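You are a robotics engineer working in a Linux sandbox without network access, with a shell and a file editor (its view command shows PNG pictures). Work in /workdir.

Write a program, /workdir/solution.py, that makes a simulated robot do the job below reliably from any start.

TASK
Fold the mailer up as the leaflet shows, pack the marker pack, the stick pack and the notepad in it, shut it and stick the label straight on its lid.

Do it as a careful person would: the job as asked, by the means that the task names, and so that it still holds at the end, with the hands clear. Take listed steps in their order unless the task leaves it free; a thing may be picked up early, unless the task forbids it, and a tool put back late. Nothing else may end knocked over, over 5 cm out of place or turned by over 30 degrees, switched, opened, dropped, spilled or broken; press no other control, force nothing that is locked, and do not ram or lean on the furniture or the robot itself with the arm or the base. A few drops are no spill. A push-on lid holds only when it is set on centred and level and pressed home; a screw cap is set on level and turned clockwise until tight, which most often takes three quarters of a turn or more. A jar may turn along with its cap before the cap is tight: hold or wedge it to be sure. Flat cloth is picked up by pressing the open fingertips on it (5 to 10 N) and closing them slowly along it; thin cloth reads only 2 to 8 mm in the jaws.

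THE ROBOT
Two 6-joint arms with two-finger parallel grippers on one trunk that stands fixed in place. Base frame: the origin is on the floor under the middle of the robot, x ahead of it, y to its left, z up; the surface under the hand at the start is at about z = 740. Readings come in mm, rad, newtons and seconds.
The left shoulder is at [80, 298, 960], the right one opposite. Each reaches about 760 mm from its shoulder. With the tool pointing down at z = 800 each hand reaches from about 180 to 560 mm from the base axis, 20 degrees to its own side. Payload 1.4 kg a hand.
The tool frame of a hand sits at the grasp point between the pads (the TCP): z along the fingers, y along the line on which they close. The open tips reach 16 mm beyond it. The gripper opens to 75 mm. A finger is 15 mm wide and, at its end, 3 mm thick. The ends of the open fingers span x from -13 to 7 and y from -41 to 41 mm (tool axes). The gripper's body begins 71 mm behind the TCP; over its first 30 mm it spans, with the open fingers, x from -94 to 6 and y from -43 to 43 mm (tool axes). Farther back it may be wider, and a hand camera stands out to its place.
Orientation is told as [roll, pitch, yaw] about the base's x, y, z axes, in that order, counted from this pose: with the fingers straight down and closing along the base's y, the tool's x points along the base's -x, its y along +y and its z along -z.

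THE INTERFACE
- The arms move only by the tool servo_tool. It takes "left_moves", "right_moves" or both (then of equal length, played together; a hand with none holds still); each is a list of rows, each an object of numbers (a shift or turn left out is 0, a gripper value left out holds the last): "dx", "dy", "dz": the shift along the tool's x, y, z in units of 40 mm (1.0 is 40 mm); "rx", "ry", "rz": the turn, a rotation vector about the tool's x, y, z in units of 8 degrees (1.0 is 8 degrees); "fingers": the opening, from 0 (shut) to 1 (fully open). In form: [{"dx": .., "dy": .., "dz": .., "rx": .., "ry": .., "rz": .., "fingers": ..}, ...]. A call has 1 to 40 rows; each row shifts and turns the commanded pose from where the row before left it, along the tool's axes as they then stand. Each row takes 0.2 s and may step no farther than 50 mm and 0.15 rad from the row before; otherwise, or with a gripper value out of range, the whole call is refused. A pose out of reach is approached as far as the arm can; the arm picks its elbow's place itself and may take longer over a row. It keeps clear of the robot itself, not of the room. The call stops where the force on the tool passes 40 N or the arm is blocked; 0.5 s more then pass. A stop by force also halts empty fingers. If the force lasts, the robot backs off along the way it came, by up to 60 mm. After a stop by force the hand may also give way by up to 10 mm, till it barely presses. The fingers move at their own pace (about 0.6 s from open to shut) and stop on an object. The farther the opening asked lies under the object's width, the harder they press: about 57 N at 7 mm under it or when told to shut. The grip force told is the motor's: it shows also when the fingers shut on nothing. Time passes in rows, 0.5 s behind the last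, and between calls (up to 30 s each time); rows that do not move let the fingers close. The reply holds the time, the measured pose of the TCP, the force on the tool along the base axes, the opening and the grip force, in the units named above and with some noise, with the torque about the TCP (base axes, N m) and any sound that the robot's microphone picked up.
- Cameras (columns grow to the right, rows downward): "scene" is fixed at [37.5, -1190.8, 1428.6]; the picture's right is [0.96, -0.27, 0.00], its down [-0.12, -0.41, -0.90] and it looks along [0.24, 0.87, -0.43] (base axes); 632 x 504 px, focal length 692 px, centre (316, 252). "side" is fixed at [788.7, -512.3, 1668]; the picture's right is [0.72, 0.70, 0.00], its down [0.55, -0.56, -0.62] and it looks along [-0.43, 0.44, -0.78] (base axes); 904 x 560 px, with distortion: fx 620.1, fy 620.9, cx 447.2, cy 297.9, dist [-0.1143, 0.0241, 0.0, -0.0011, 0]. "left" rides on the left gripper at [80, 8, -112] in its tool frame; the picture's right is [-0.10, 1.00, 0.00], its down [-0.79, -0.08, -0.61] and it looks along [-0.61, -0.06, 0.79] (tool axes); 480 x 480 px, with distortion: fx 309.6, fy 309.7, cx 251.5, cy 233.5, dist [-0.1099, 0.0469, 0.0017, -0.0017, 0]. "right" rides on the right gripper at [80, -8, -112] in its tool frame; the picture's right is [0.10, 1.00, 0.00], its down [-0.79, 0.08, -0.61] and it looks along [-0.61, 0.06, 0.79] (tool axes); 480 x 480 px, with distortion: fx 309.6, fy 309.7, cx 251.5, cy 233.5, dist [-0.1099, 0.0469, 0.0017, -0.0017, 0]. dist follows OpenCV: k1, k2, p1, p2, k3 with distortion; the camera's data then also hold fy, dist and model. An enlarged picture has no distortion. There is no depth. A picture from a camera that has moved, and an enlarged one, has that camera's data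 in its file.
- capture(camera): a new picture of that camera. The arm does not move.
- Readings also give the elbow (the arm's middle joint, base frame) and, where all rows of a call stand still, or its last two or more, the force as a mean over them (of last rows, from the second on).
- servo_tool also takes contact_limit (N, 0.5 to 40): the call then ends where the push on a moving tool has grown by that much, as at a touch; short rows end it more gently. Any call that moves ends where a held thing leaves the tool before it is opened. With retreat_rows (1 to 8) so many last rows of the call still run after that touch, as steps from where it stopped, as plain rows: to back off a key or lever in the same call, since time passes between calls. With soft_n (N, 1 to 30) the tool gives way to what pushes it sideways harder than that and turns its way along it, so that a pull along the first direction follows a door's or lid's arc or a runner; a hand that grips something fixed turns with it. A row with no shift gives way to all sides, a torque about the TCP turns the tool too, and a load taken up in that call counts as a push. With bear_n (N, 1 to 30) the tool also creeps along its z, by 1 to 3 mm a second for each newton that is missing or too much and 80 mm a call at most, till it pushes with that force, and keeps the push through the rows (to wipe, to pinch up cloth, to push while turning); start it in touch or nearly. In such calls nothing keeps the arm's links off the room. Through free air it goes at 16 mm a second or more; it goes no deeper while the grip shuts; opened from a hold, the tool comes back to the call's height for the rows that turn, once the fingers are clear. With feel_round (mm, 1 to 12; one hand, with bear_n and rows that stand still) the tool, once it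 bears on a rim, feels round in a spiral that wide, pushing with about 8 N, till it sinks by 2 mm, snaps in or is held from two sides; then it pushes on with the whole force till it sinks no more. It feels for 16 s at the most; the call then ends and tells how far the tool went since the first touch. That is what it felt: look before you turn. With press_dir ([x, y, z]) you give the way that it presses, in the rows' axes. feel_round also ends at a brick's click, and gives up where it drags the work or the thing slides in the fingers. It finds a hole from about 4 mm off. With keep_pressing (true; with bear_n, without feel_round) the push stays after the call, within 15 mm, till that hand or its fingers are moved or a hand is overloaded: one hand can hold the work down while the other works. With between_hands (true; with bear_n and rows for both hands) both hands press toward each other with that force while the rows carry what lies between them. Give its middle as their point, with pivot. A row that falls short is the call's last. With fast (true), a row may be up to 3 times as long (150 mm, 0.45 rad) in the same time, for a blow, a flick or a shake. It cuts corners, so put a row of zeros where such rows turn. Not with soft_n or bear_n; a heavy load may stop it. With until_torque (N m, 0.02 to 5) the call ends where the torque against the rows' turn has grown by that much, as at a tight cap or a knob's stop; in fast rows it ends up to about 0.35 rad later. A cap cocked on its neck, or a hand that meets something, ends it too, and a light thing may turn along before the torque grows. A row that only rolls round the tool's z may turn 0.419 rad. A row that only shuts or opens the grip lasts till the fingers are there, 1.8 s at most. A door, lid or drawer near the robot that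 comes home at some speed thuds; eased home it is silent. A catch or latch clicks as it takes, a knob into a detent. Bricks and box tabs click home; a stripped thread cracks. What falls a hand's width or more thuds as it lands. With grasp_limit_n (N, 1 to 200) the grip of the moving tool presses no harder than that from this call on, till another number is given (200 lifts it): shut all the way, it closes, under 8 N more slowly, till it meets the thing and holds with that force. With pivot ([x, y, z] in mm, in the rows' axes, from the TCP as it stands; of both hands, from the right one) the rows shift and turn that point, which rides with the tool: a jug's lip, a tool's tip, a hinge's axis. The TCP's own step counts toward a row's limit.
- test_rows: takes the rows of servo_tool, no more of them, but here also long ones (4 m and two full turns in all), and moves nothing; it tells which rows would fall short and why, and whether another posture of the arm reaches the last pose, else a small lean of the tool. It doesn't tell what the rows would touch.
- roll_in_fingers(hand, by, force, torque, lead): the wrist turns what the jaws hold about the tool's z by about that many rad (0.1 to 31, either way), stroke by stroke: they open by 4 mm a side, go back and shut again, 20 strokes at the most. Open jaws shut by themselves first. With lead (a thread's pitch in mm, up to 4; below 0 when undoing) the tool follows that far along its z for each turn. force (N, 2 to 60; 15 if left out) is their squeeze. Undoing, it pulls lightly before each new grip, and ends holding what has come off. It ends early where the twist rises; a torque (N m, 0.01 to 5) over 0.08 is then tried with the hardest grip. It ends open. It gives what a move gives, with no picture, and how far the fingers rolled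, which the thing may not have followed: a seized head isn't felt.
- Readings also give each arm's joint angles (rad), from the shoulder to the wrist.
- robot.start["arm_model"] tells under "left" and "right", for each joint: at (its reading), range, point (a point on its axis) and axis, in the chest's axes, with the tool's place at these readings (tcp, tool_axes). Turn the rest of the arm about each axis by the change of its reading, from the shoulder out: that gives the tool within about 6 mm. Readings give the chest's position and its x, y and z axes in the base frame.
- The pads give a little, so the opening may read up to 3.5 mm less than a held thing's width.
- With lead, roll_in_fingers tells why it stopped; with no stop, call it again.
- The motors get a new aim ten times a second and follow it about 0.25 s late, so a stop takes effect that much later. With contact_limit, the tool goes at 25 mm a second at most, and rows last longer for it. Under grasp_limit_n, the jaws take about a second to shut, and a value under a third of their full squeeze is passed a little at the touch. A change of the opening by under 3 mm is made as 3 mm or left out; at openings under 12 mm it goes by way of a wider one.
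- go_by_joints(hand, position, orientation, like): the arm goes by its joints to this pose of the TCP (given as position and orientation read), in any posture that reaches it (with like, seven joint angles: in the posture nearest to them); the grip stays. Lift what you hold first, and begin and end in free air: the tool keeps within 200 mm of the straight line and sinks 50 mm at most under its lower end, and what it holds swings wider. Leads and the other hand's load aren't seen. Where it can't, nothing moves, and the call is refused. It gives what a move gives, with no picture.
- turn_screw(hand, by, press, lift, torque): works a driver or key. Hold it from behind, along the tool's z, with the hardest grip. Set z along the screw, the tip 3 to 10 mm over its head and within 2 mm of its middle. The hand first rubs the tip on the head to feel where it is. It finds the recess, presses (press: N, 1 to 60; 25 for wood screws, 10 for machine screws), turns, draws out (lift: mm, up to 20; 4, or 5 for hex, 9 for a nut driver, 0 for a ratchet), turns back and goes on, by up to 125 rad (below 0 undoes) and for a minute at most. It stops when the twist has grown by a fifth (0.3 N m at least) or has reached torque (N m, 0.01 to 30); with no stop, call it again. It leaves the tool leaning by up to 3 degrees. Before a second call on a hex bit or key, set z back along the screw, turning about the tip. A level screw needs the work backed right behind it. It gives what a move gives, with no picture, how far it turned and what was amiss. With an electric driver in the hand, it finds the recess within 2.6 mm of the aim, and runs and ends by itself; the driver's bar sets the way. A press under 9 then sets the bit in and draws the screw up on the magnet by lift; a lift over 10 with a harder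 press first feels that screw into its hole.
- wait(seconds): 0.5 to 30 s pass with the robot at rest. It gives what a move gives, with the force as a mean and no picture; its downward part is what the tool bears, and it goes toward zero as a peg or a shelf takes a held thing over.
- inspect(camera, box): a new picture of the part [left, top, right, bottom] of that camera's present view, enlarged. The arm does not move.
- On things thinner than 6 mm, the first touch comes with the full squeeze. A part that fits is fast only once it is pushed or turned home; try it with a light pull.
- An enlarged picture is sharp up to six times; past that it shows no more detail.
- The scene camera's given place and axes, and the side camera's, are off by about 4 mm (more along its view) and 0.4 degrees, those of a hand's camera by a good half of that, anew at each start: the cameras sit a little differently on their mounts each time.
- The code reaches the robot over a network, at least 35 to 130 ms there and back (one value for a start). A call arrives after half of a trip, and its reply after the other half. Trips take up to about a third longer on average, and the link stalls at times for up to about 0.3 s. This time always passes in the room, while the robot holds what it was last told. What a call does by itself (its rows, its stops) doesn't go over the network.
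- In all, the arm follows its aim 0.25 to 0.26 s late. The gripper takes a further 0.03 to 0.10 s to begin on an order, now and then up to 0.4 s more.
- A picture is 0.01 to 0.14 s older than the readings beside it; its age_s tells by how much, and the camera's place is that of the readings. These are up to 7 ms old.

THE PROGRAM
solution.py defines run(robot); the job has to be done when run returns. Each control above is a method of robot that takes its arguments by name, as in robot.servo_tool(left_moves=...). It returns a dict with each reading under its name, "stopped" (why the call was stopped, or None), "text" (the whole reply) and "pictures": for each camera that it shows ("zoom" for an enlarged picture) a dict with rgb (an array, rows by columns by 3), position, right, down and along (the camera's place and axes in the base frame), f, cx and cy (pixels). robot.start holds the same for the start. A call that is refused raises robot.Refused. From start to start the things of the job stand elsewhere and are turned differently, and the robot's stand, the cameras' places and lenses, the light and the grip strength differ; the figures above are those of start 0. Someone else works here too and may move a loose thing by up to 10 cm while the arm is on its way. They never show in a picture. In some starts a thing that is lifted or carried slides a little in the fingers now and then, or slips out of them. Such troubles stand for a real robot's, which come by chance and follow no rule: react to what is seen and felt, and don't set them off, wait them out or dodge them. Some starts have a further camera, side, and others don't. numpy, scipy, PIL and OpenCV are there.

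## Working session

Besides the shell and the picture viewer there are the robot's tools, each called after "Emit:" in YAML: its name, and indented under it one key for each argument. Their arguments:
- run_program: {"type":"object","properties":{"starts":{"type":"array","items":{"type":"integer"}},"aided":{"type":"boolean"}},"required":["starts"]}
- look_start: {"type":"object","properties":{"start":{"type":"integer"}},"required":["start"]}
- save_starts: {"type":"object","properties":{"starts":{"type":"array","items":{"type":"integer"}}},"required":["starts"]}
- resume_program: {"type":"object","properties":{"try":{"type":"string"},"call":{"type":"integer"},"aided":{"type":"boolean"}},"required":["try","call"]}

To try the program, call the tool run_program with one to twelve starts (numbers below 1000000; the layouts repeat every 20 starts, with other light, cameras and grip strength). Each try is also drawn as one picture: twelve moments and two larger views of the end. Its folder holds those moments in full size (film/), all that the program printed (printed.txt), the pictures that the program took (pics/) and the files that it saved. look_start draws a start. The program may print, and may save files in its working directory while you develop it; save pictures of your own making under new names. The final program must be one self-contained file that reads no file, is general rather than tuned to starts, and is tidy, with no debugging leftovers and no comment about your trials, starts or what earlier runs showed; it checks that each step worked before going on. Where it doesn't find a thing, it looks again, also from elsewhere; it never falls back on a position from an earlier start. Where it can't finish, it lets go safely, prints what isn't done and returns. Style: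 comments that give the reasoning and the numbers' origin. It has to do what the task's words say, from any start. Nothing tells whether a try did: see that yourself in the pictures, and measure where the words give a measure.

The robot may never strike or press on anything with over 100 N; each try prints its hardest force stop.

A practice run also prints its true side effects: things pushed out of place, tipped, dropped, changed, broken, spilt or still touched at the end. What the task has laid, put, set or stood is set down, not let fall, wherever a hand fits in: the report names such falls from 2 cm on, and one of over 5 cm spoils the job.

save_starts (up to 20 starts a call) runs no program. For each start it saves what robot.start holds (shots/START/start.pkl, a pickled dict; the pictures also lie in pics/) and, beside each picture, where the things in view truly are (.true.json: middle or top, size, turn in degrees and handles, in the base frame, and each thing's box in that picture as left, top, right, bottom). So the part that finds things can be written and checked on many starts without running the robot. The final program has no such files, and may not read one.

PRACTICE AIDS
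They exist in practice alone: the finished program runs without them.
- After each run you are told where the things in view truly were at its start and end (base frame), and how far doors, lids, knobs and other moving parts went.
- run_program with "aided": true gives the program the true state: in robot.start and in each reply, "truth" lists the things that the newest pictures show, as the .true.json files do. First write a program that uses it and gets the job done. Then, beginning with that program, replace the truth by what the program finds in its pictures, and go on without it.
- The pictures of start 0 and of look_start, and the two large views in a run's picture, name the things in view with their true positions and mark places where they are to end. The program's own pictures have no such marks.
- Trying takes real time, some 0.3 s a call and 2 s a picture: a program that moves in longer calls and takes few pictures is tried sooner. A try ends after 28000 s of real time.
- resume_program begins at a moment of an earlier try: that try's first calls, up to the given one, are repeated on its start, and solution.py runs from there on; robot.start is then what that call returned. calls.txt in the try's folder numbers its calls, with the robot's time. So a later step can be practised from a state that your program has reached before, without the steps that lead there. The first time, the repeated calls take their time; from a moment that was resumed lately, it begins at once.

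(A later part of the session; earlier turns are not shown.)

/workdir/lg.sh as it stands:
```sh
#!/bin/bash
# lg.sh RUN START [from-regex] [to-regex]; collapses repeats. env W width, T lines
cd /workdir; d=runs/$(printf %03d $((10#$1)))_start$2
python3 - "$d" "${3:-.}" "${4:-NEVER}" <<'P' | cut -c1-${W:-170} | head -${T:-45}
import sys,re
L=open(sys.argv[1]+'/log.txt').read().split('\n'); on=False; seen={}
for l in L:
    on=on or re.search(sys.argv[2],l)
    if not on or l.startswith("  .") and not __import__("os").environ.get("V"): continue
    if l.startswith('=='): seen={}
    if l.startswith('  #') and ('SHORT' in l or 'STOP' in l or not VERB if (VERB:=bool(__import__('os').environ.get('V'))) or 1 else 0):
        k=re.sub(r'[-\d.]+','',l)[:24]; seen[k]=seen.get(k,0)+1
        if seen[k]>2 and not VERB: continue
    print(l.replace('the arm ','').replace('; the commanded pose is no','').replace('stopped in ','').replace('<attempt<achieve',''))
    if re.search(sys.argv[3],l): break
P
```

```bash
cd /workdir; ls; ls runs | tail -15; wc -l src/*.py; V=1 T=150 W=220 ./lg.sh 106 122 'w\+ done'
```

```text
__pycache__
bound.pkl
c1.py
c2.py
cal.pkl
calib0.py
dump.py
e1.py
ed.py
exp.py
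k1.py
k2.py
k24.txt
k3.py
k32.txt
k4.py
k5.py
k6.py
k7.py
k8.py
last.sh
lay.py
lays.py
lg.sh
log.txt
mk.sh
mkx.sh
mock.py
mon.log
mon.sh
off.py
old
pics
q1.py
q2.py
q3.py
q4.py
rect.py
runs
sheet.py
shots
solution.py
src
src_105
start0
t1.py
t2.py
t3.py
v
vis.py
105_start116
105_start117
105_start119
106_start121
106_start122
106_start123
106_start124
106_start126
106_start129
106_start132
106_start133
106_start134
106_start136
106_start137
106_start138
   336 src/a_geo.py
   232 src/b_motion.py
   146 src/c_room.py
   254 src/d_eye.py
   395 src/d_find.py
   131 src/dev.py
   188 src/e_paths.py
   271 src/f_work.py
   196 src/g_pack.py
   228 src/h_tray.py
   125 src/i_lid.py
   224 src/j_label.py
    46 src/k_main.py
  2772 total
== w+ done, call 741, 1590s real, cpu 112, clock 1342
  .#742 travel l(-90,-65,80) e(-3,-1,-4) F(0,-1,1) o26    > 
  .#743 pinch l(-65,-66,43) e(-3,-2,-4) F(-1,0,1) o26    > 
  .#744 pinch l(-64,-64,42) e(-2,1,-4) F(1,2,5) o3    > at=(403,41,-90,0)
  .#746 lead_to l(-26,-52,43) e(-3,-1,-3) F(-1,-1,1) o3    > at=(429,21,-76,0)
  .#747 withdraw l(-64,-63,43) e(-2,1,-4) F(-2,-3,2) o26    > lid=0
  .#748 withdraw l(-89,-64,81) e(-1,1,-3) F(2,3,-1) o26    > wing+=94
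  .#749 travel l(-108,-27,169) e(1,5,-2) F(-2,-3,0) o26    > 
  .#752 travel r(113,-22,173) e(1,-4,2) F(0,-6,0) o58    > 
 #756 look4 [429,21,-76] e(0,2)+0.1 sh0.85 
  .#757 travel r(306,-224,192) e(0,-2,2) F(1,3,1) o58    > 
  .#758 travel l(-84,-66,72) e(-5,-2,-4) F(0,1,1) o26    > at=(433,16,-75,0)
  .#759 pinch l(-48,-63,44) e(-2,1,-3) F(-2,-1,2) o26    > 
  .#760 pinch l(-46,-61,45) e(0,3,-2) F(-2,-1,2) o3    > at=(435,16,-76,0)
  .#762 bear l(-47,-61,44) e(-1,3,-3) F(4,4,0) o3    > at=(435,16,-75,0)
  .#763 bear l(-48,-60,43) e(-2,4,-3) F(-2,-1,11) o3    > at=(435,17,-75,0)
  .#764 bear l(-49,-61,43) e(-3,4,-4) F(2,2,8) o3    > 
  .#765 travel r(80,-48,236) e(-1,-2,1) F(1,-5,-3) o58    > 
 #769 look3 [435,17,-75] e(0,2)-0.6 sh0.88 lid=-0-0
  .#770 travel r(46,51,261) e(0,0,3) F(1,-5,-2) o46    > 
  .#771 pinch r(25,66,222) e(0,0,0) F(1,0,1) o46    > 
  .#772 pinch r(25,63,219) e(0,-2,-2) F(-1,4,7) o2    > lid=-2 flap=23
  .#774 fold_flap r(23,107,175) e(-2,0,4) F(3,-6,4) o2    > at=(438,19,-74,0) lid=-26 flap=115
  .#776 fold_flap r(23,4,192) e(-2,0,2) F(-1,4,0) o2    > at=(437,19,-75,1) front=91 lid=11 flap=70
  .#778 fold_flap r(25,30,193) e(0,0,-2) F(1,-3,2) o2    > at=(437,19,-75,0) front=89 lid=2 flap=80
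  .#779 withdraw r(25,30,192) e(0,0,-3) F(1,-2,2) o46    > flap=64
  .#780 withdraw r(46,-9,200) e(0,1,2) F(-1,1,-2) o46    > 
  .#781 travel r(114,-82,273) e(0,4,2) F(0,-3,-2) o46    > back=91
 #785 look3 [437,19,-75] e(0,2)-0.1 sh0.88 flap=64-1 lid=2+1
  .#786 travel r(20,61,238) e(0,0,1) F(1,-6,-2) o46    > front=90
  .#787 shut r(20,63,209) e(0,0,3) F(0,-6,0) o46    > lid=8 flap=76
  .#788 shut r(19,62,193) e(-1,-1,4) F(0,-2,5) o46    > lid=10 flap=101
  .#789 shut r(17,38,168) e(-3,2,5) F(2,-4,-1) o46    > lid=13 flap=114
  .#790 withdraw l(-52,-66,45) e(-1,5,-2) F(0,-1,0) o26    > lid=12
  .#791 withdraw l(-105,-68,92) e(-1,3,-2) F(2,2,-2) o26    > top+=92
  .#792 shut r(17,32,157) e(-3,-1,7) F(0,2,3) o42    > at=(434,18,-75,0) lid=18 flap=119
  .#793 shut r(16,34,140) e(-4,4,7) F(0,4,6) o58    > at=(431,17,-75,0) lid=20
  .#794 shut r(19,13,124) e(-1,-3,1) F(1,-6,1) o57    > at=(429,11,-75,0) lid=64 flap=104
  .#795 shut r(24,-11,101) e(4,-16,-11) F(0,1,0) o57    > at=(442,16,-74,0) lid=70 flap=82
  .#796 shut r(23,-10,93) e(3,-9,-8) F(-1,3,0) o57    > at=(452,20,-73,0) lid=74 flap=80
  .#797 shut r(24,-10,87) e(4,-6,-7) F(0,-3,3) o57    > at=(457,23,-73,0) lid=78 flap=69
  .#798 shut r(25,-11,80) e(5,-4,-5) F(-1,-2,3) o75    > at=(453,21,-74,0) lid=82
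  .#799 shut r(23,-17,71) e(3,-7,3) F(6,-6,18) o75    > at=(450,19,-74,0) front=91 lid=87 flap=48
  .#800 bear r(25,-17,71) e(5,-7,1) F(3,1,15) o75    > flap=46
  .#801 bear r(26,-18,70) e(6,-8,-1) F(3,-1,17) o75    > flap=45
  .#802 bear r(26,-18,70) e(6,-8,-2) F(2,-1,16) o75    > flap=44
  .#803 bear r(26,-18,70) e(6,-8,-2) F(2,0,17) o75    > flap=43
  .#805 shut r(21,-10,160) e(1,0,2) F(-1,0,-2) o75    > at=(450,20,-74,0) lid=55 flap=55
  .#806 travel l(-150,60,158) e(1,5,-3) F(-1,-3,0) o26    > 
  .#809 travel r(-54,-100,203) e(2,-3,-1) F(-3,3,-1) o75    > 
 #813 look4 [450,20,-74] e(0,1)-0.1 sh0.77 lid=55+1 flap=55+35
!! Broke off: the flap has ended outside the tray
  .#814 travel l(-344,-71,189) e(-2,-2,-1) F(1,3,0) o26    > 
  .#815 travel r(292,-248,191) e(0,3,1) F(0,0,1) o75    > 
  .#816 travel l(-74,-75,229) e(0,2,-3) F(-4,-1,-1) o26    > 
  .#819 travel l(-343,-72,188) e(-1,-2,-2) F(0,0,2) o26    > 
  .#820 travel r(77,-72,235) e(-1,0,3) F(1,-6,-1) o75    > 
 #824 look4 [450,20,-74] e(1,1)-0.3 sh0.83 lid=55+2 wing+=94+41 wing-=94+1 flap=55+35
!! Broke off: the flap has ended outside the tray
  .#825 travel r(293,-252,193) e(0,-3,3) F(0,1,1) o75    > 
  .#826 travel l(-79,-73,231) e(1,2,-3) F(-2,-3,-1) o26    > 
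  .#829 travel r(152,-20,193) e(0,-1,2) F(-1,-6,-1) o75    > 
 #833 look4 [450,20,-74] e(1,1)-0.3 sh0.71 lid=55+2 wing+=94+16 wing-=94+1 flap=55+35
!! Broke off: the flap has ended outside the tray
  .#834 travel l(-343,-74,189) e(0,-2,-1) F(0,0,0) o26    > 
  .#835 travel r(295,-245,192) e(2,5,2) F(0,3,1) o75    > 
UNFINISHED shut
```

```bash
cd /workdir; cat src/i_lid.py
```

```text
# ------------------------------------------------------------ shutting the lid

class Closer(Mover):
    best_place = vec(410, 15, -90)

    def clamp(self, worker, plans, box):
        """The idle hand presses the tray on the table by its front wall, where that leaves the most room
        for one of the worker's plans. Tells whether it holds."""
        side, found = OTHER[worker], []
        for plan in plans:
            own = self.room.clearance(worker, plan, [box])
            (hold,), room = self.room.best(side, [[grip] for grip in wall_grips(self.box, side)], other=self.rig.arms[worker].sweep(plan), enough=7)
            found.append((min(own, room, 7), hold.but(gap=-10)))
        aim = max(found, key=lambda pair: pair[0])[1]
        if self.pinch(side, aim, 26, 40):
            self.holding[side] = self.bear(side, aim, 12, 3)
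        else:
            self.withdraw(side, 26)
        self.look({'lid': self.box.folds['lid']})
        return side in self.holding

    def beside_holder(self, side, plans, box, count=None):
        """The plan whose first aims have the most room."""
        other = self.rig.arms[OTHER[side]].sweep([self.holding[OTHER[side]]])
        return max(plans, key=lambda plan: (self.rig.arms[side].reaches(plan), min(self.room.clearance(side, plan[:count], [box], other), 15)))

    def wing(self, sign):
        rig, side, name = self.rig, HAND[sign], named('wing', sign)
        paths = lambda box: wing_twist(box, sign) + wing_squeeze(box, sign)[:-1]

        def attempt(failed):
            self.make_room(lambda box: {side: paths(box)})
            if not self.clamp(side, [paths(self.box)], self.box.without(name)):
                return
            if self.box.folds[name] < 40:
                path = wing_twist(self.box, sign)
                if self.pinch(side, path[0], 36, 30):
                    rig.go(side, *path[1:], step=20)
                    rig.wait(4)
                    rig.go(side, *path[-2:-5:-1], step=20)
                self.withdraw(side)
                self.look({name: 58, 'lid': self.box.folds['lid']})
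            if self.box.folds[name] >= 40:
                path = wing_squeeze(self.box, sign, max(15 - 3 * failed, 10))
                self.reach(side, path[0])
                for aim in path[1:]:
                    rig.go(side, aim, step=12)
                rig.wait(SETTING)
                rig.go(side, *[aim.but(push=0 * Z) for aim in path[-2:-5:-1] + [path[-4].but(-70 * path[0].rot[:, 2])]], step=20)
                self.room.box = self.box.but({name: 92})
            self.withdraw(OTHER[side], 26)
            self.look({own: self.box.folds[own] for own in (name, 'lid')})

        self.achieve('fold a wing of the lid in', lambda: self.box.folds[name] > 81, attempt)


class Shutter(Closer):
    """Works farther out and turned toward the right shoulder, as that hand has to lie nearly level
    between the mailer and the chest."""

    best_place = vec(435, 20, -76)
    side = 'right'

    def fold_flap(self):
        rig, side = self.rig, self.side
        path = self.beside_holder(side, flap_paths(self.box), self.box)
        if self.pinch(side, path[1], 46, 40):
            rig.go(side, *path[2:7], step=12, degrees=5)
            rig.wait(2)
            rig.go(side, *path[7:10], step=12)
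            rig.wait(4)
            rig.go(side, path[10], step=12)
        self.withdraw(side, 46, 45)
        self.look({'flap': 65, 'lid': 2})

    def shut(self):
        """A flap that lands on the front wall keeps the hand 18 mm too high. The lid is then let up
        again, and brought down with the flap turned in further."""
        rig, side = self.rig, self.side
        paths = [self.beside_holder(side, shut_paths(self.box, more), self.box.without('flap', 'lid'), 4) for more in (0, 5, 10)]
        self.reach(side, paths[0][0])
        for aim in paths[0][1:4]:
            rig.go(side, aim, step=12)
        self.withdraw(OTHER[side], 26, 70)
        rig.go(side, paths[0][4], step=12)
        for path in paths:
            for aim in path[5:10]:
                rig.go(side, aim, step=12)
            if rig.arms[side].here(-1).at[2] < path[9].at[2] + 10:
                break
            rig.go(side, *path[8:5:-1], step=12)
        else:
            self.withdraw(side, 70, 70)
            return self.look({'lid': 25, 'flap': 65})
        for aim in path[10:]:
            rig.go(side, aim, step=8)
        self.bear(side, path[-1], 15, 4)
        rig.wait(SETTING)
        rig.go(side, path[-1].but(10 * Z, push=0 * Z), path[-1].but(90 * Z, push=0 * Z), step=15)
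        self.room.box = self.box.but({'flap': 90})
        self.look({'lid': 90})

    def tuck_in(self, later):
        """later(box) gives aims that must have room at the shut mailer."""
        def paths(box):
            upright = box.but({'lid': 0, 'flap': 0})
            return {self.side: flap_paths(upright)[0] + shut_paths(upright)[0] + later(box)}

        def attempt(failed):
            if self.box.folds['lid'] > 45:
                raise Unfinished('the flap has ended outside the tray')
            if self.box.folds['lid'] < 15:
                self.make_room(paths)
            if self.clamp(self.side, (flap_paths if self.box.folds['flap'] < 45 else shut_paths)(self.box), self.box.without('flap', 'lid')):
                if self.box.folds['flap'] < 45:
                    self.fold_flap()
                if self.box.folds['flap'] >= 45:
                    self.shut()
                else:
                    self.withdraw(OTHER[self.side], 26)

        self.achieve('shut the lid', lambda: self.box.folds['lid'] > 85, attempt, 3)
        self.room.box = self.box.but(dict.fromkeys(list(PANELS)[1:], 90))
```

```bash
cd /workdir; sed -n 120,188p src/e_paths.py; for s in 121 123 126 129 133 134 138 124 132 136 137; do echo "--- $s"; V=1 T=150 W=160 ./lg.sh 106 $s 'w\+ done' 'shut done' | grep -E " shut r| look" | tail -13 | cut -c1-150 | head -9; done
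```

```text
        ear = Crease(box.but({'front': 88}), named('front ear', sign), -108)
        peels = peel_path(Crease(box, named('back ear', sign), 90), 60, 6, -sign), peel_path(Crease(box, named('top', sign), 0), 70, 9, -sign)
        paths[side] = [*roll_path(box, sign)[:5], lift_path(box, sign)[0], *back_ear_path(box, sign)[::3], peels[0][2], peels[1][0],
                       *twist_path(ear, 40, (20, 150), 0, sign), *raise_path(box, sign, 0, 32, 42)[::5]]
    return paths


def wing_twist(box, sign, end=105, pitch=50):
    crease, start = Crease(box, named('wing', sign), 207), box.folds[named('wing', sign)]
    return twist_path(crease, 38, np.linspace(start, end, 9), pitch, sign)


def wing_squeeze(box, sign, gap=15, pitch=55):
    """From the side, the near finger ploughs a half-folded wing on past square. By then the far
    finger lies behind the lid, so that shutting the jaws folds the wing on."""
    crease = Crease(box, named('wing', sign), 198)
    rot = tool_axes(sign * crease.up, leaning(-crease.out, pitch))

    def aim(out, up, rise, opening, push=0.0):
        return Aim(crease.origin + out * crease.out + up * crease.up + rise * Z, rot, opening, sign, -push * crease.out)

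    return [aim(62, 28, 0, 50), aim(36, 30, 0, 50), aim(22, 40, 0, 56, 2), aim(6, 44, 6, 58, 2), aim(-12, 42, 14, 58, 2),
            aim(-26, 36, 14, 48, 2), aim(-28, gap - CARD / 2, 14, gap, 2)]


def flap_paths(box):
    """The right jaws take the tuck flap and turn it level, which is as far as the wrist goes; then
    they fold it on by pushing the lid back, and draw the lid upright again. Folded to 120
    degrees the flap keeps the spring that holds the lid shut."""
    plans = []
    for slant, x in ((28, 25), (15, 35), (40, 40)):
        def aim(lid, angle, tilt=None, gap=-10):
            then = box.but({'lid': lid, 'flap': angle})
            crease = Crease(then, 'flap', x)
            tilt = angle if tilt is None else tilt
            rot = tool_axes(crease.radial(tilt + 90), -sin(slant) * box.axes[:, 0] - cos(slant) * crease.radial(tilt))
            return Aim(crease.at(angle, 30), rot, gap, box=then.without('flap'))
        first = aim(box.folds['lid'], box.folds['flap'], max(box.folds['flap'], 22))
        plans.append([first.but(-45 * first.rot[:, 2], gap=46), first, aim(0, 40), aim(-5, 66), aim(-12, 92),
                      *[aim(lean, 84 - lean) for lean in (-24, -36, -20, -4, 14, 2)]])
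    return plans


def shut_paths(box, more=0):
    """The right jaws straddle the ridge between lid and flap: the far fingertip pushes the lid down
    while the near one keeps the flap turned in past the 103 degrees at which it clears the
    front wall, by so many `more`. The flap's spring would squeeze the tray out of the jaws, so the far
    tip moves toward the hinge early on, where it bears harder. Once the flap is in, the near finger
    swings out and the far one goes on alone."""
    (across, ahead, _), plans = box.axes.T, []
    for slant, x in ((42, 20), (30, 20)):
        def axes(lean):
            return turn(across, lean) @ tool_axes(-ahead, leaning(-across, slant))

        def aim(lid, lean, gap):
            crease, flap = Crease(box.but({'lid': lid}), 'flap', x), np.interp(lid, (22, 42), (111, 114 + more))
            near = crease.at(flap, (gap * cos(lid - lean) - CARD) / sin(flap)) + CARD / 2 * crease.radial(flap - 90)
            return Aim(near, axes(lean), gap, 1, -2.5 * sin(lid) * Z).seen_from(-1)

        ridge, ahead_by = Crease(box, 'flap', x), max(box.folds['lid'] - 2, 0)
        path = [Aim(ridge.at(0, rise) - 6 * ridge.up, axes(lean + ahead_by), 46, -1, -push * Z)
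                for rise, lean, push in ((45, 16, 0), (15, 12, 1), (-3, 8, 2))]
        for lid, lean, gap in ((17, 5, 46), (22, -2, 50), (29, -7, 57), (42, 7, 57), (54, 20, 57), (64, 29, 57)):
            late = max(0, min(ahead_by + 17, 54) - lid)     # a lid that hangs forward is taken where it is
            path.append(aim(lid + late, lean + late, gap))
        path += [Aim(box.at(x, y, z), axes(lean), opening, -1, -5 * Z - 1.5 * ahead)
                 for y, z, lean, opening in ((-4, 94, 20, 57), (-7, 85, 8, 75), (-10, 68, 5, 75))]
        plans.append(path)
    return plans
--- 121
  .#917 shut r(19,61,209) e(-1,-1,3) F(1,-1,3) o46    > lid=8 flap=75
  .#918 shut r(19,62,191) e(-1,-1,3) F(2,-6,2) o46    > lid=9 flap=103
  .#919 shut r(15,38,168) e(-5,3,6) F(0,5,4) o46    > lid=13 flap=115
  .#922 shut r(15,39,157) e(-5,6,7) F(0,-4,3) o50    > lid=15 flap=116
  .#923 shut r(15,36,141) e(-5,6,8) F(-1,-5,4) o57    > lid=19 flap=117
  .#924 shut r(15,15,126) e(-5,-1,3) F(-1,2,4) o57    > at=(433,22,-75,0) lid=39 flap=116
  .#925 shut r(17,0,110) e(-3,-5,-2) F(0,1,3) o57    > at=(433,21,-75,0) lid=56 flap=114
  .#926 shut r(18,-6,99) e(-2,-5,-2) F(0,2,1) o57    > at=(435,20,-75,0) lid=67 flap=112
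  .#927 shut r(17,-6,91) e(-3,-2,-3) F(0,-2,4) o57    > at=(438,21,-76,0) lid=73 flap=102
--- 123
  .#898 shut r(19,61,206) e(-1,0,-1) F(0,-5,0) o46    > lid=8 flap=82
  .#899 shut r(18,60,188) e(-2,-3,0) F(0,-6,3) o46    > lid=10 flap=106
  .#900 shut r(15,37,166) e(-5,3,3) F(1,5,5) o46    > lid=15 flap=115
  .#903 shut r(15,38,154) e(-5,5,4) F(0,-4,5) o50    > lid=17
  .#904 shut r(14,34,140) e(-6,4,6) F(0,-4,6) o58    > lid=21
  .#905 shut r(16,12,123) e(-4,-5,0) F(-1,2,5) o57    > at=(431,6,-75,0) lid=44 flap=112
  .#906 shut r(18,-1,106) e(-2,-6,-6) F(-1,3,2) o57    > at=(431,4,-75,0) lid=60 flap=111
  .#907 shut r(20,-7,95) e(0,-6,-7) F(-1,1,1) o57    > at=(433,4,-75,0) lid=71 flap=108
  .#908 shut r(20,-8,88) e(0,-4,-6) F(1,-2,3) o57    > at=(439,5,-75,0) lid=77 flap=100
--- 126
  .#797 shut r(18,63,207) e(-2,1,1) F(-1,-3,2) o46    > lid=8 flap=77
  .#798 shut r(18,61,189) e(-2,-1,1) F(1,-6,3) o46    > lid=10 flap=104
  .#799 shut r(14,38,166) e(-6,3,4) F(1,4,4) o46    > lid=14 flap=114
  .#802 shut r(15,37,154) e(-5,4,4) F(0,0,4) o50    > at=(435,21,-75,0) lid=16 flap=116 wing+=95
  .#803 shut r(13,36,140) e(-7,6,7) F(0,-1,5) o55    > lid=18 flap=119
  .#804 shut r(15,12,124) e(-5,-4,1) F(0,1,5) o55    > at=(434,20,-75,0) lid=41 flap=115
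  .#805 shut r(17,0,108) e(-3,-5,-4) F(0,3,2) o56    > at=(434,18,-75,0) lid=58
  .#806 shut r(18,-6,96) e(-2,-5,-5) F(0,2,2) o56    > lid=68 flap=114
  .#807 shut r(18,-6,90) e(-2,-2,-4) F(-2,-1,4) o56    > at=(439,19,-75,0) lid=73 flap=104
--- 129
  .#856 shut r(19,61,207) e(-1,-1,1) F(0,-1,4) o46    > lid=8 flap=81
  .#857 shut r(19,59,188) e(-1,-4,0) F(0,-7,2) o46    > lid=9 flap=107
  .#858 shut r(16,37,167) e(-4,3,4) F(0,6,4) o47    > lid=14 flap=116
  .#861 shut r(17,37,154) e(-3,4,4) F(-1,-6,2) o50    > lid=15 flap=118 wing+=95
  .#862 shut r(16,36,141) e(-4,7,7) F(0,-5,4) o57    > lid=19 flap=119
  .#863 shut r(17,13,124) e(-3,-3,1) F(0,3,4) o57    > at=(444,21,-74,0) lid=41 flap=118
  .#864 shut r(18,-1,109) e(-2,-6,-3) F(0,1,4) o57    > at=(443,19,-75,0) lid=57 flap=115
  .#865 shut r(18,-6,97) e(-2,-5,-4) F(-1,1,0) o57    > at=(446,20,-75,0) lid=69 flap=114
  .#866 shut r(19,-7,89) e(-1,-3,-5) F(0,-2,4) o57    > at=(449,22,-75,0) front=89 lid=75 flap=102
--- 133
  .#880 shut r(21,53,207) e(1,-6,0) F(1,-6,0) o46    > lid=8 flap=83
  .#881 shut r(20,54,189) e(0,-7,1) F(1,-6,2) o46    > lid=9 flap=104
  .#882 shut r(16,32,167) e(-4,0,5) F(1,5,5) o46    > lid=17 flap=113
  .#885 shut r(18,33,154) e(-2,1,4) F(-1,-3,2) o50    > at=(433,23,-74,0) lid=18 flap=115 wing+=95
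  .#886 shut r(15,29,139) e(-5,-1,6) F(0,-5,5) o56    > at=(432,23,-74,0) lid=24 flap=116
  .#887 shut r(18,7,124) e(-2,-9,1) F(0,2,4) o56    > at=(430,22,-74,0) lid=45 flap=111
  .#888 shut r(20,-6,109) e(0,-11,-4) F(0,3,2) o56    > at=(431,19,-74,0) lid=60 flap=109
  .#889 shut r(21,-12,96) e(1,-11,-5) F(-1,2,1) o56    > at=(433,19,-74,0) lid=71 flap=105
  .#890 shut r(22,-13,89) e(2,-9,-5) F(0,-2,3) o56    > at=(437,21,-74,0) lid=77 flap=100
--- 134
  .#769 shut r(18,63,210) e(-2,1,4) F(1,-3,2) o46    > lid=8 flap=74
  .#770 shut r(16,59,192) e(-4,-4,4) F(1,-5,3) o46    > lid=13 flap=96
  .#771 shut r(15,33,168) e(-5,-1,6) F(0,4,4) o46    > lid=15 flap=110
  .#774 shut r(14,35,157) e(-6,2,6) F(-1,-1,3) o50    > lid=17
  .#775 shut r(14,35,142) e(-6,6,8) F(1,-3,4) o57    > lid=20 flap=115
  .#776 shut r(16,12,126) e(-4,-4,2) F(-1,2,4) o57    > lid=41 flap=112
  .#777 shut r(19,-2,110) e(-1,-7,-3) F(-2,1,2) o57    > at=(436,13,-87,0) lid=57 flap=110
  .#778 shut r(19,-8,98) e(-1,-6,-3) F(1,1,2) o57    > at=(439,13,-86,0) lid=67 flap=108
  .#779 shut r(20,-8,90) e(0,-4,-4) F(0,-2,4) o57    > at=(444,14,-87,0) lid=74 flap=101
--- 138
  .#893 shut r(21,60,207) e(1,-1,1) F(0,-6,2) o46    > lid=8 flap=81
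  .#894 shut r(20,60,190) e(0,-3,1) F(-1,-6,2) o46    > lid=9 flap=106
  .#895 shut r(18,36,167) e(-2,2,4) F(1,4,5) o46    > lid=15 flap=115
  .#898 shut r(18,35,156) e(-2,2,6) F(0,2,5) o48    > lid=17
  .#899 shut r(16,33,142) e(-4,3,9) F(0,-3,7) o55    > lid=21
  .#900 shut r(19,8,125) e(-1,-8,1) F(0,1,5) o55    > at=(441,20,-75,0) lid=45 flap=109
  .#901 shut r(22,0,108) e(2,-5,-4) F(0,2,1) o56    > at=(445,19,-75,0) lid=61
  .#902 shut r(22,-8,95) e(2,-7,-6) F(0,1,2) o56    > at=(444,17,-75,0) lid=72 flap=107
  .#903 shut r(23,-6,90) e(3,-2,-4) F(0,0,5) o55    > at=(448,18,-75,0) front=89 lid=75 flap=100
--- 124
  .#938 shut r(21,58,205) e(1,-4,-1) F(0,-6,0) o46    > lid=7 flap=84
  .#939 shut r(21,56,186) e(1,-6,-3) F(0,-5,2) o46    > lid=8 flap=108
  .#940 shut r(17,35,165) e(-3,1,3) F(1,5,4) o46    > lid=15 flap=115
  .#943 shut r(17,36,155) e(-3,3,4) F(-1,-3,4) o50    > lid=18
  .#944 shut r(16,32,139) e(-4,3,6) F(0,-5,4) o57    > lid=23
  .#945 shut r(19,4,119) e(-1,-12,-4) F(1,2,3) o57    > at=(435,18,-75,0) lid=49 flap=108
  .#947 shut r(20,-3,107) e(0,-8,-5) F(-1,3,1) o57    > 
  .#948 shut r(20,-5,101) e(0,-4,0) F(0,-2,4) o57    > at=(446,20,-74,0) lid=66 flap=105
  .#949 shut r(22,-7,89) e(2,-3,-5) F(0,-1,3) o57    > at=(447,20,-74,0) lid=75 flap=101
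--- 132
  .#975 shut r(21,62,207) e(1,0,1) F(0,-2,2) o46    > lid=8 flap=75
  .#976 shut r(19,61,188) e(-1,-2,0) F(1,-6,2) o46    > lid=9 flap=103
  .#977 shut r(16,36,166) e(-4,2,3) F(1,4,3) o46    > lid=14 flap=114
  .#980 shut r(17,35,154) e(-3,3,4) F(-1,-4,2) o50    > lid=16 wing-=95
  .#981 shut r(16,33,140) e(-4,4,7) F(0,-5,4) o56    > at=(437,25,-75,0) lid=19 flap=117
  .#982 shut r(18,10,124) e(-2,-6,1) F(1,1,5) o56    > at=(436,24,-75,0) lid=41 flap=113
  .#983 shut r(21,0,108) e(1,-5,-4) F(0,1,2) o56    > at=(438,22,-75,0) lid=57
  .#984 shut r(21,-9,96) e(1,-7,-5) F(-1,2,0) o56    > at=(437,21,-75,0) lid=67 flap=111
  .#985 shut r(21,-7,90) e(1,-3,-4) F(-1,-1,4) o56    > at=(442,24,-75,0) lid=72 flap=102
--- 136
  .#892 shut r(20,62,208) e(0,-1,2) F(1,-6,0) o46    > lid=8 flap=77
  .#893 shut r(20,61,191) e(0,-2,2) F(0,-6,2) o46    > lid=9 flap=101
  .#894 shut r(16,37,168) e(-4,2,6) F(0,5,4) o46    > front=90 lid=15 flap=111
  .#897 shut r(17,35,155) e(-3,2,5) F(-1,3,6) o48    > at=(439,21,-75,0) lid=17 flap=114
  .#898 shut r(16,34,141) e(-4,4,8) F(0,-6,5) o57    > lid=21
  .#899 shut r(16,11,125) e(-4,-5,2) F(1,2,3) o57    > at=(439,20,-75,0) lid=42 flap=110
  .#900 shut r(19,-2,109) e(-1,-7,-3) F(0,1,2) o57    > at=(439,18,-75,0) lid=58 flap=108
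  .#901 shut r(20,-6,97) e(0,-5,-4) F(0,2,1) o57    > at=(442,18,-75,0) lid=68 flap=106
  .#902 shut r(21,-8,90) e(1,-4,-4) F(0,-3,4) o57    > at=(443,18,-76,0) lid=74 flap=102
--- 137
  .#972 shut r(22,61,208) e(2,0,2) F(1,-5,1) o46    > lid=8 flap=77
  .#973 shut r(22,60,191) e(2,-2,2) F(1,-3,3) o46    > lid=10 flap=101
  .#974 shut r(19,38,167) e(-1,4,5) F(1,5,3) o47    > lid=14 flap=114
  .#977 shut r(20,36,155) e(0,4,4) F(-1,-6,1) o50    > lid=16 flap=115
  .#978 shut r(18,36,140) e(-2,6,6) F(0,-4,4) o57    > lid=19 flap=118
  .#979 shut r(19,12,124) e(-1,-4,0) F(1,2,5) o57    > at=(427,20,-75,0) lid=41 flap=115
  .#980 shut r(21,-1,108) e(1,-6,-4) F(0,2,3) o57    > lid=57 flap=114 wing+=93
  .#981 shut r(23,-8,97) e(3,-6,-4) F(-1,3,1) o57    > at=(428,18,-75,0) lid=68 flap=111
  .#982 shut r(23,-8,91) e(3,-4,-3) F(0,-2,4) o57    > at=(432,20,-75,0) lid=73 flap=102
```

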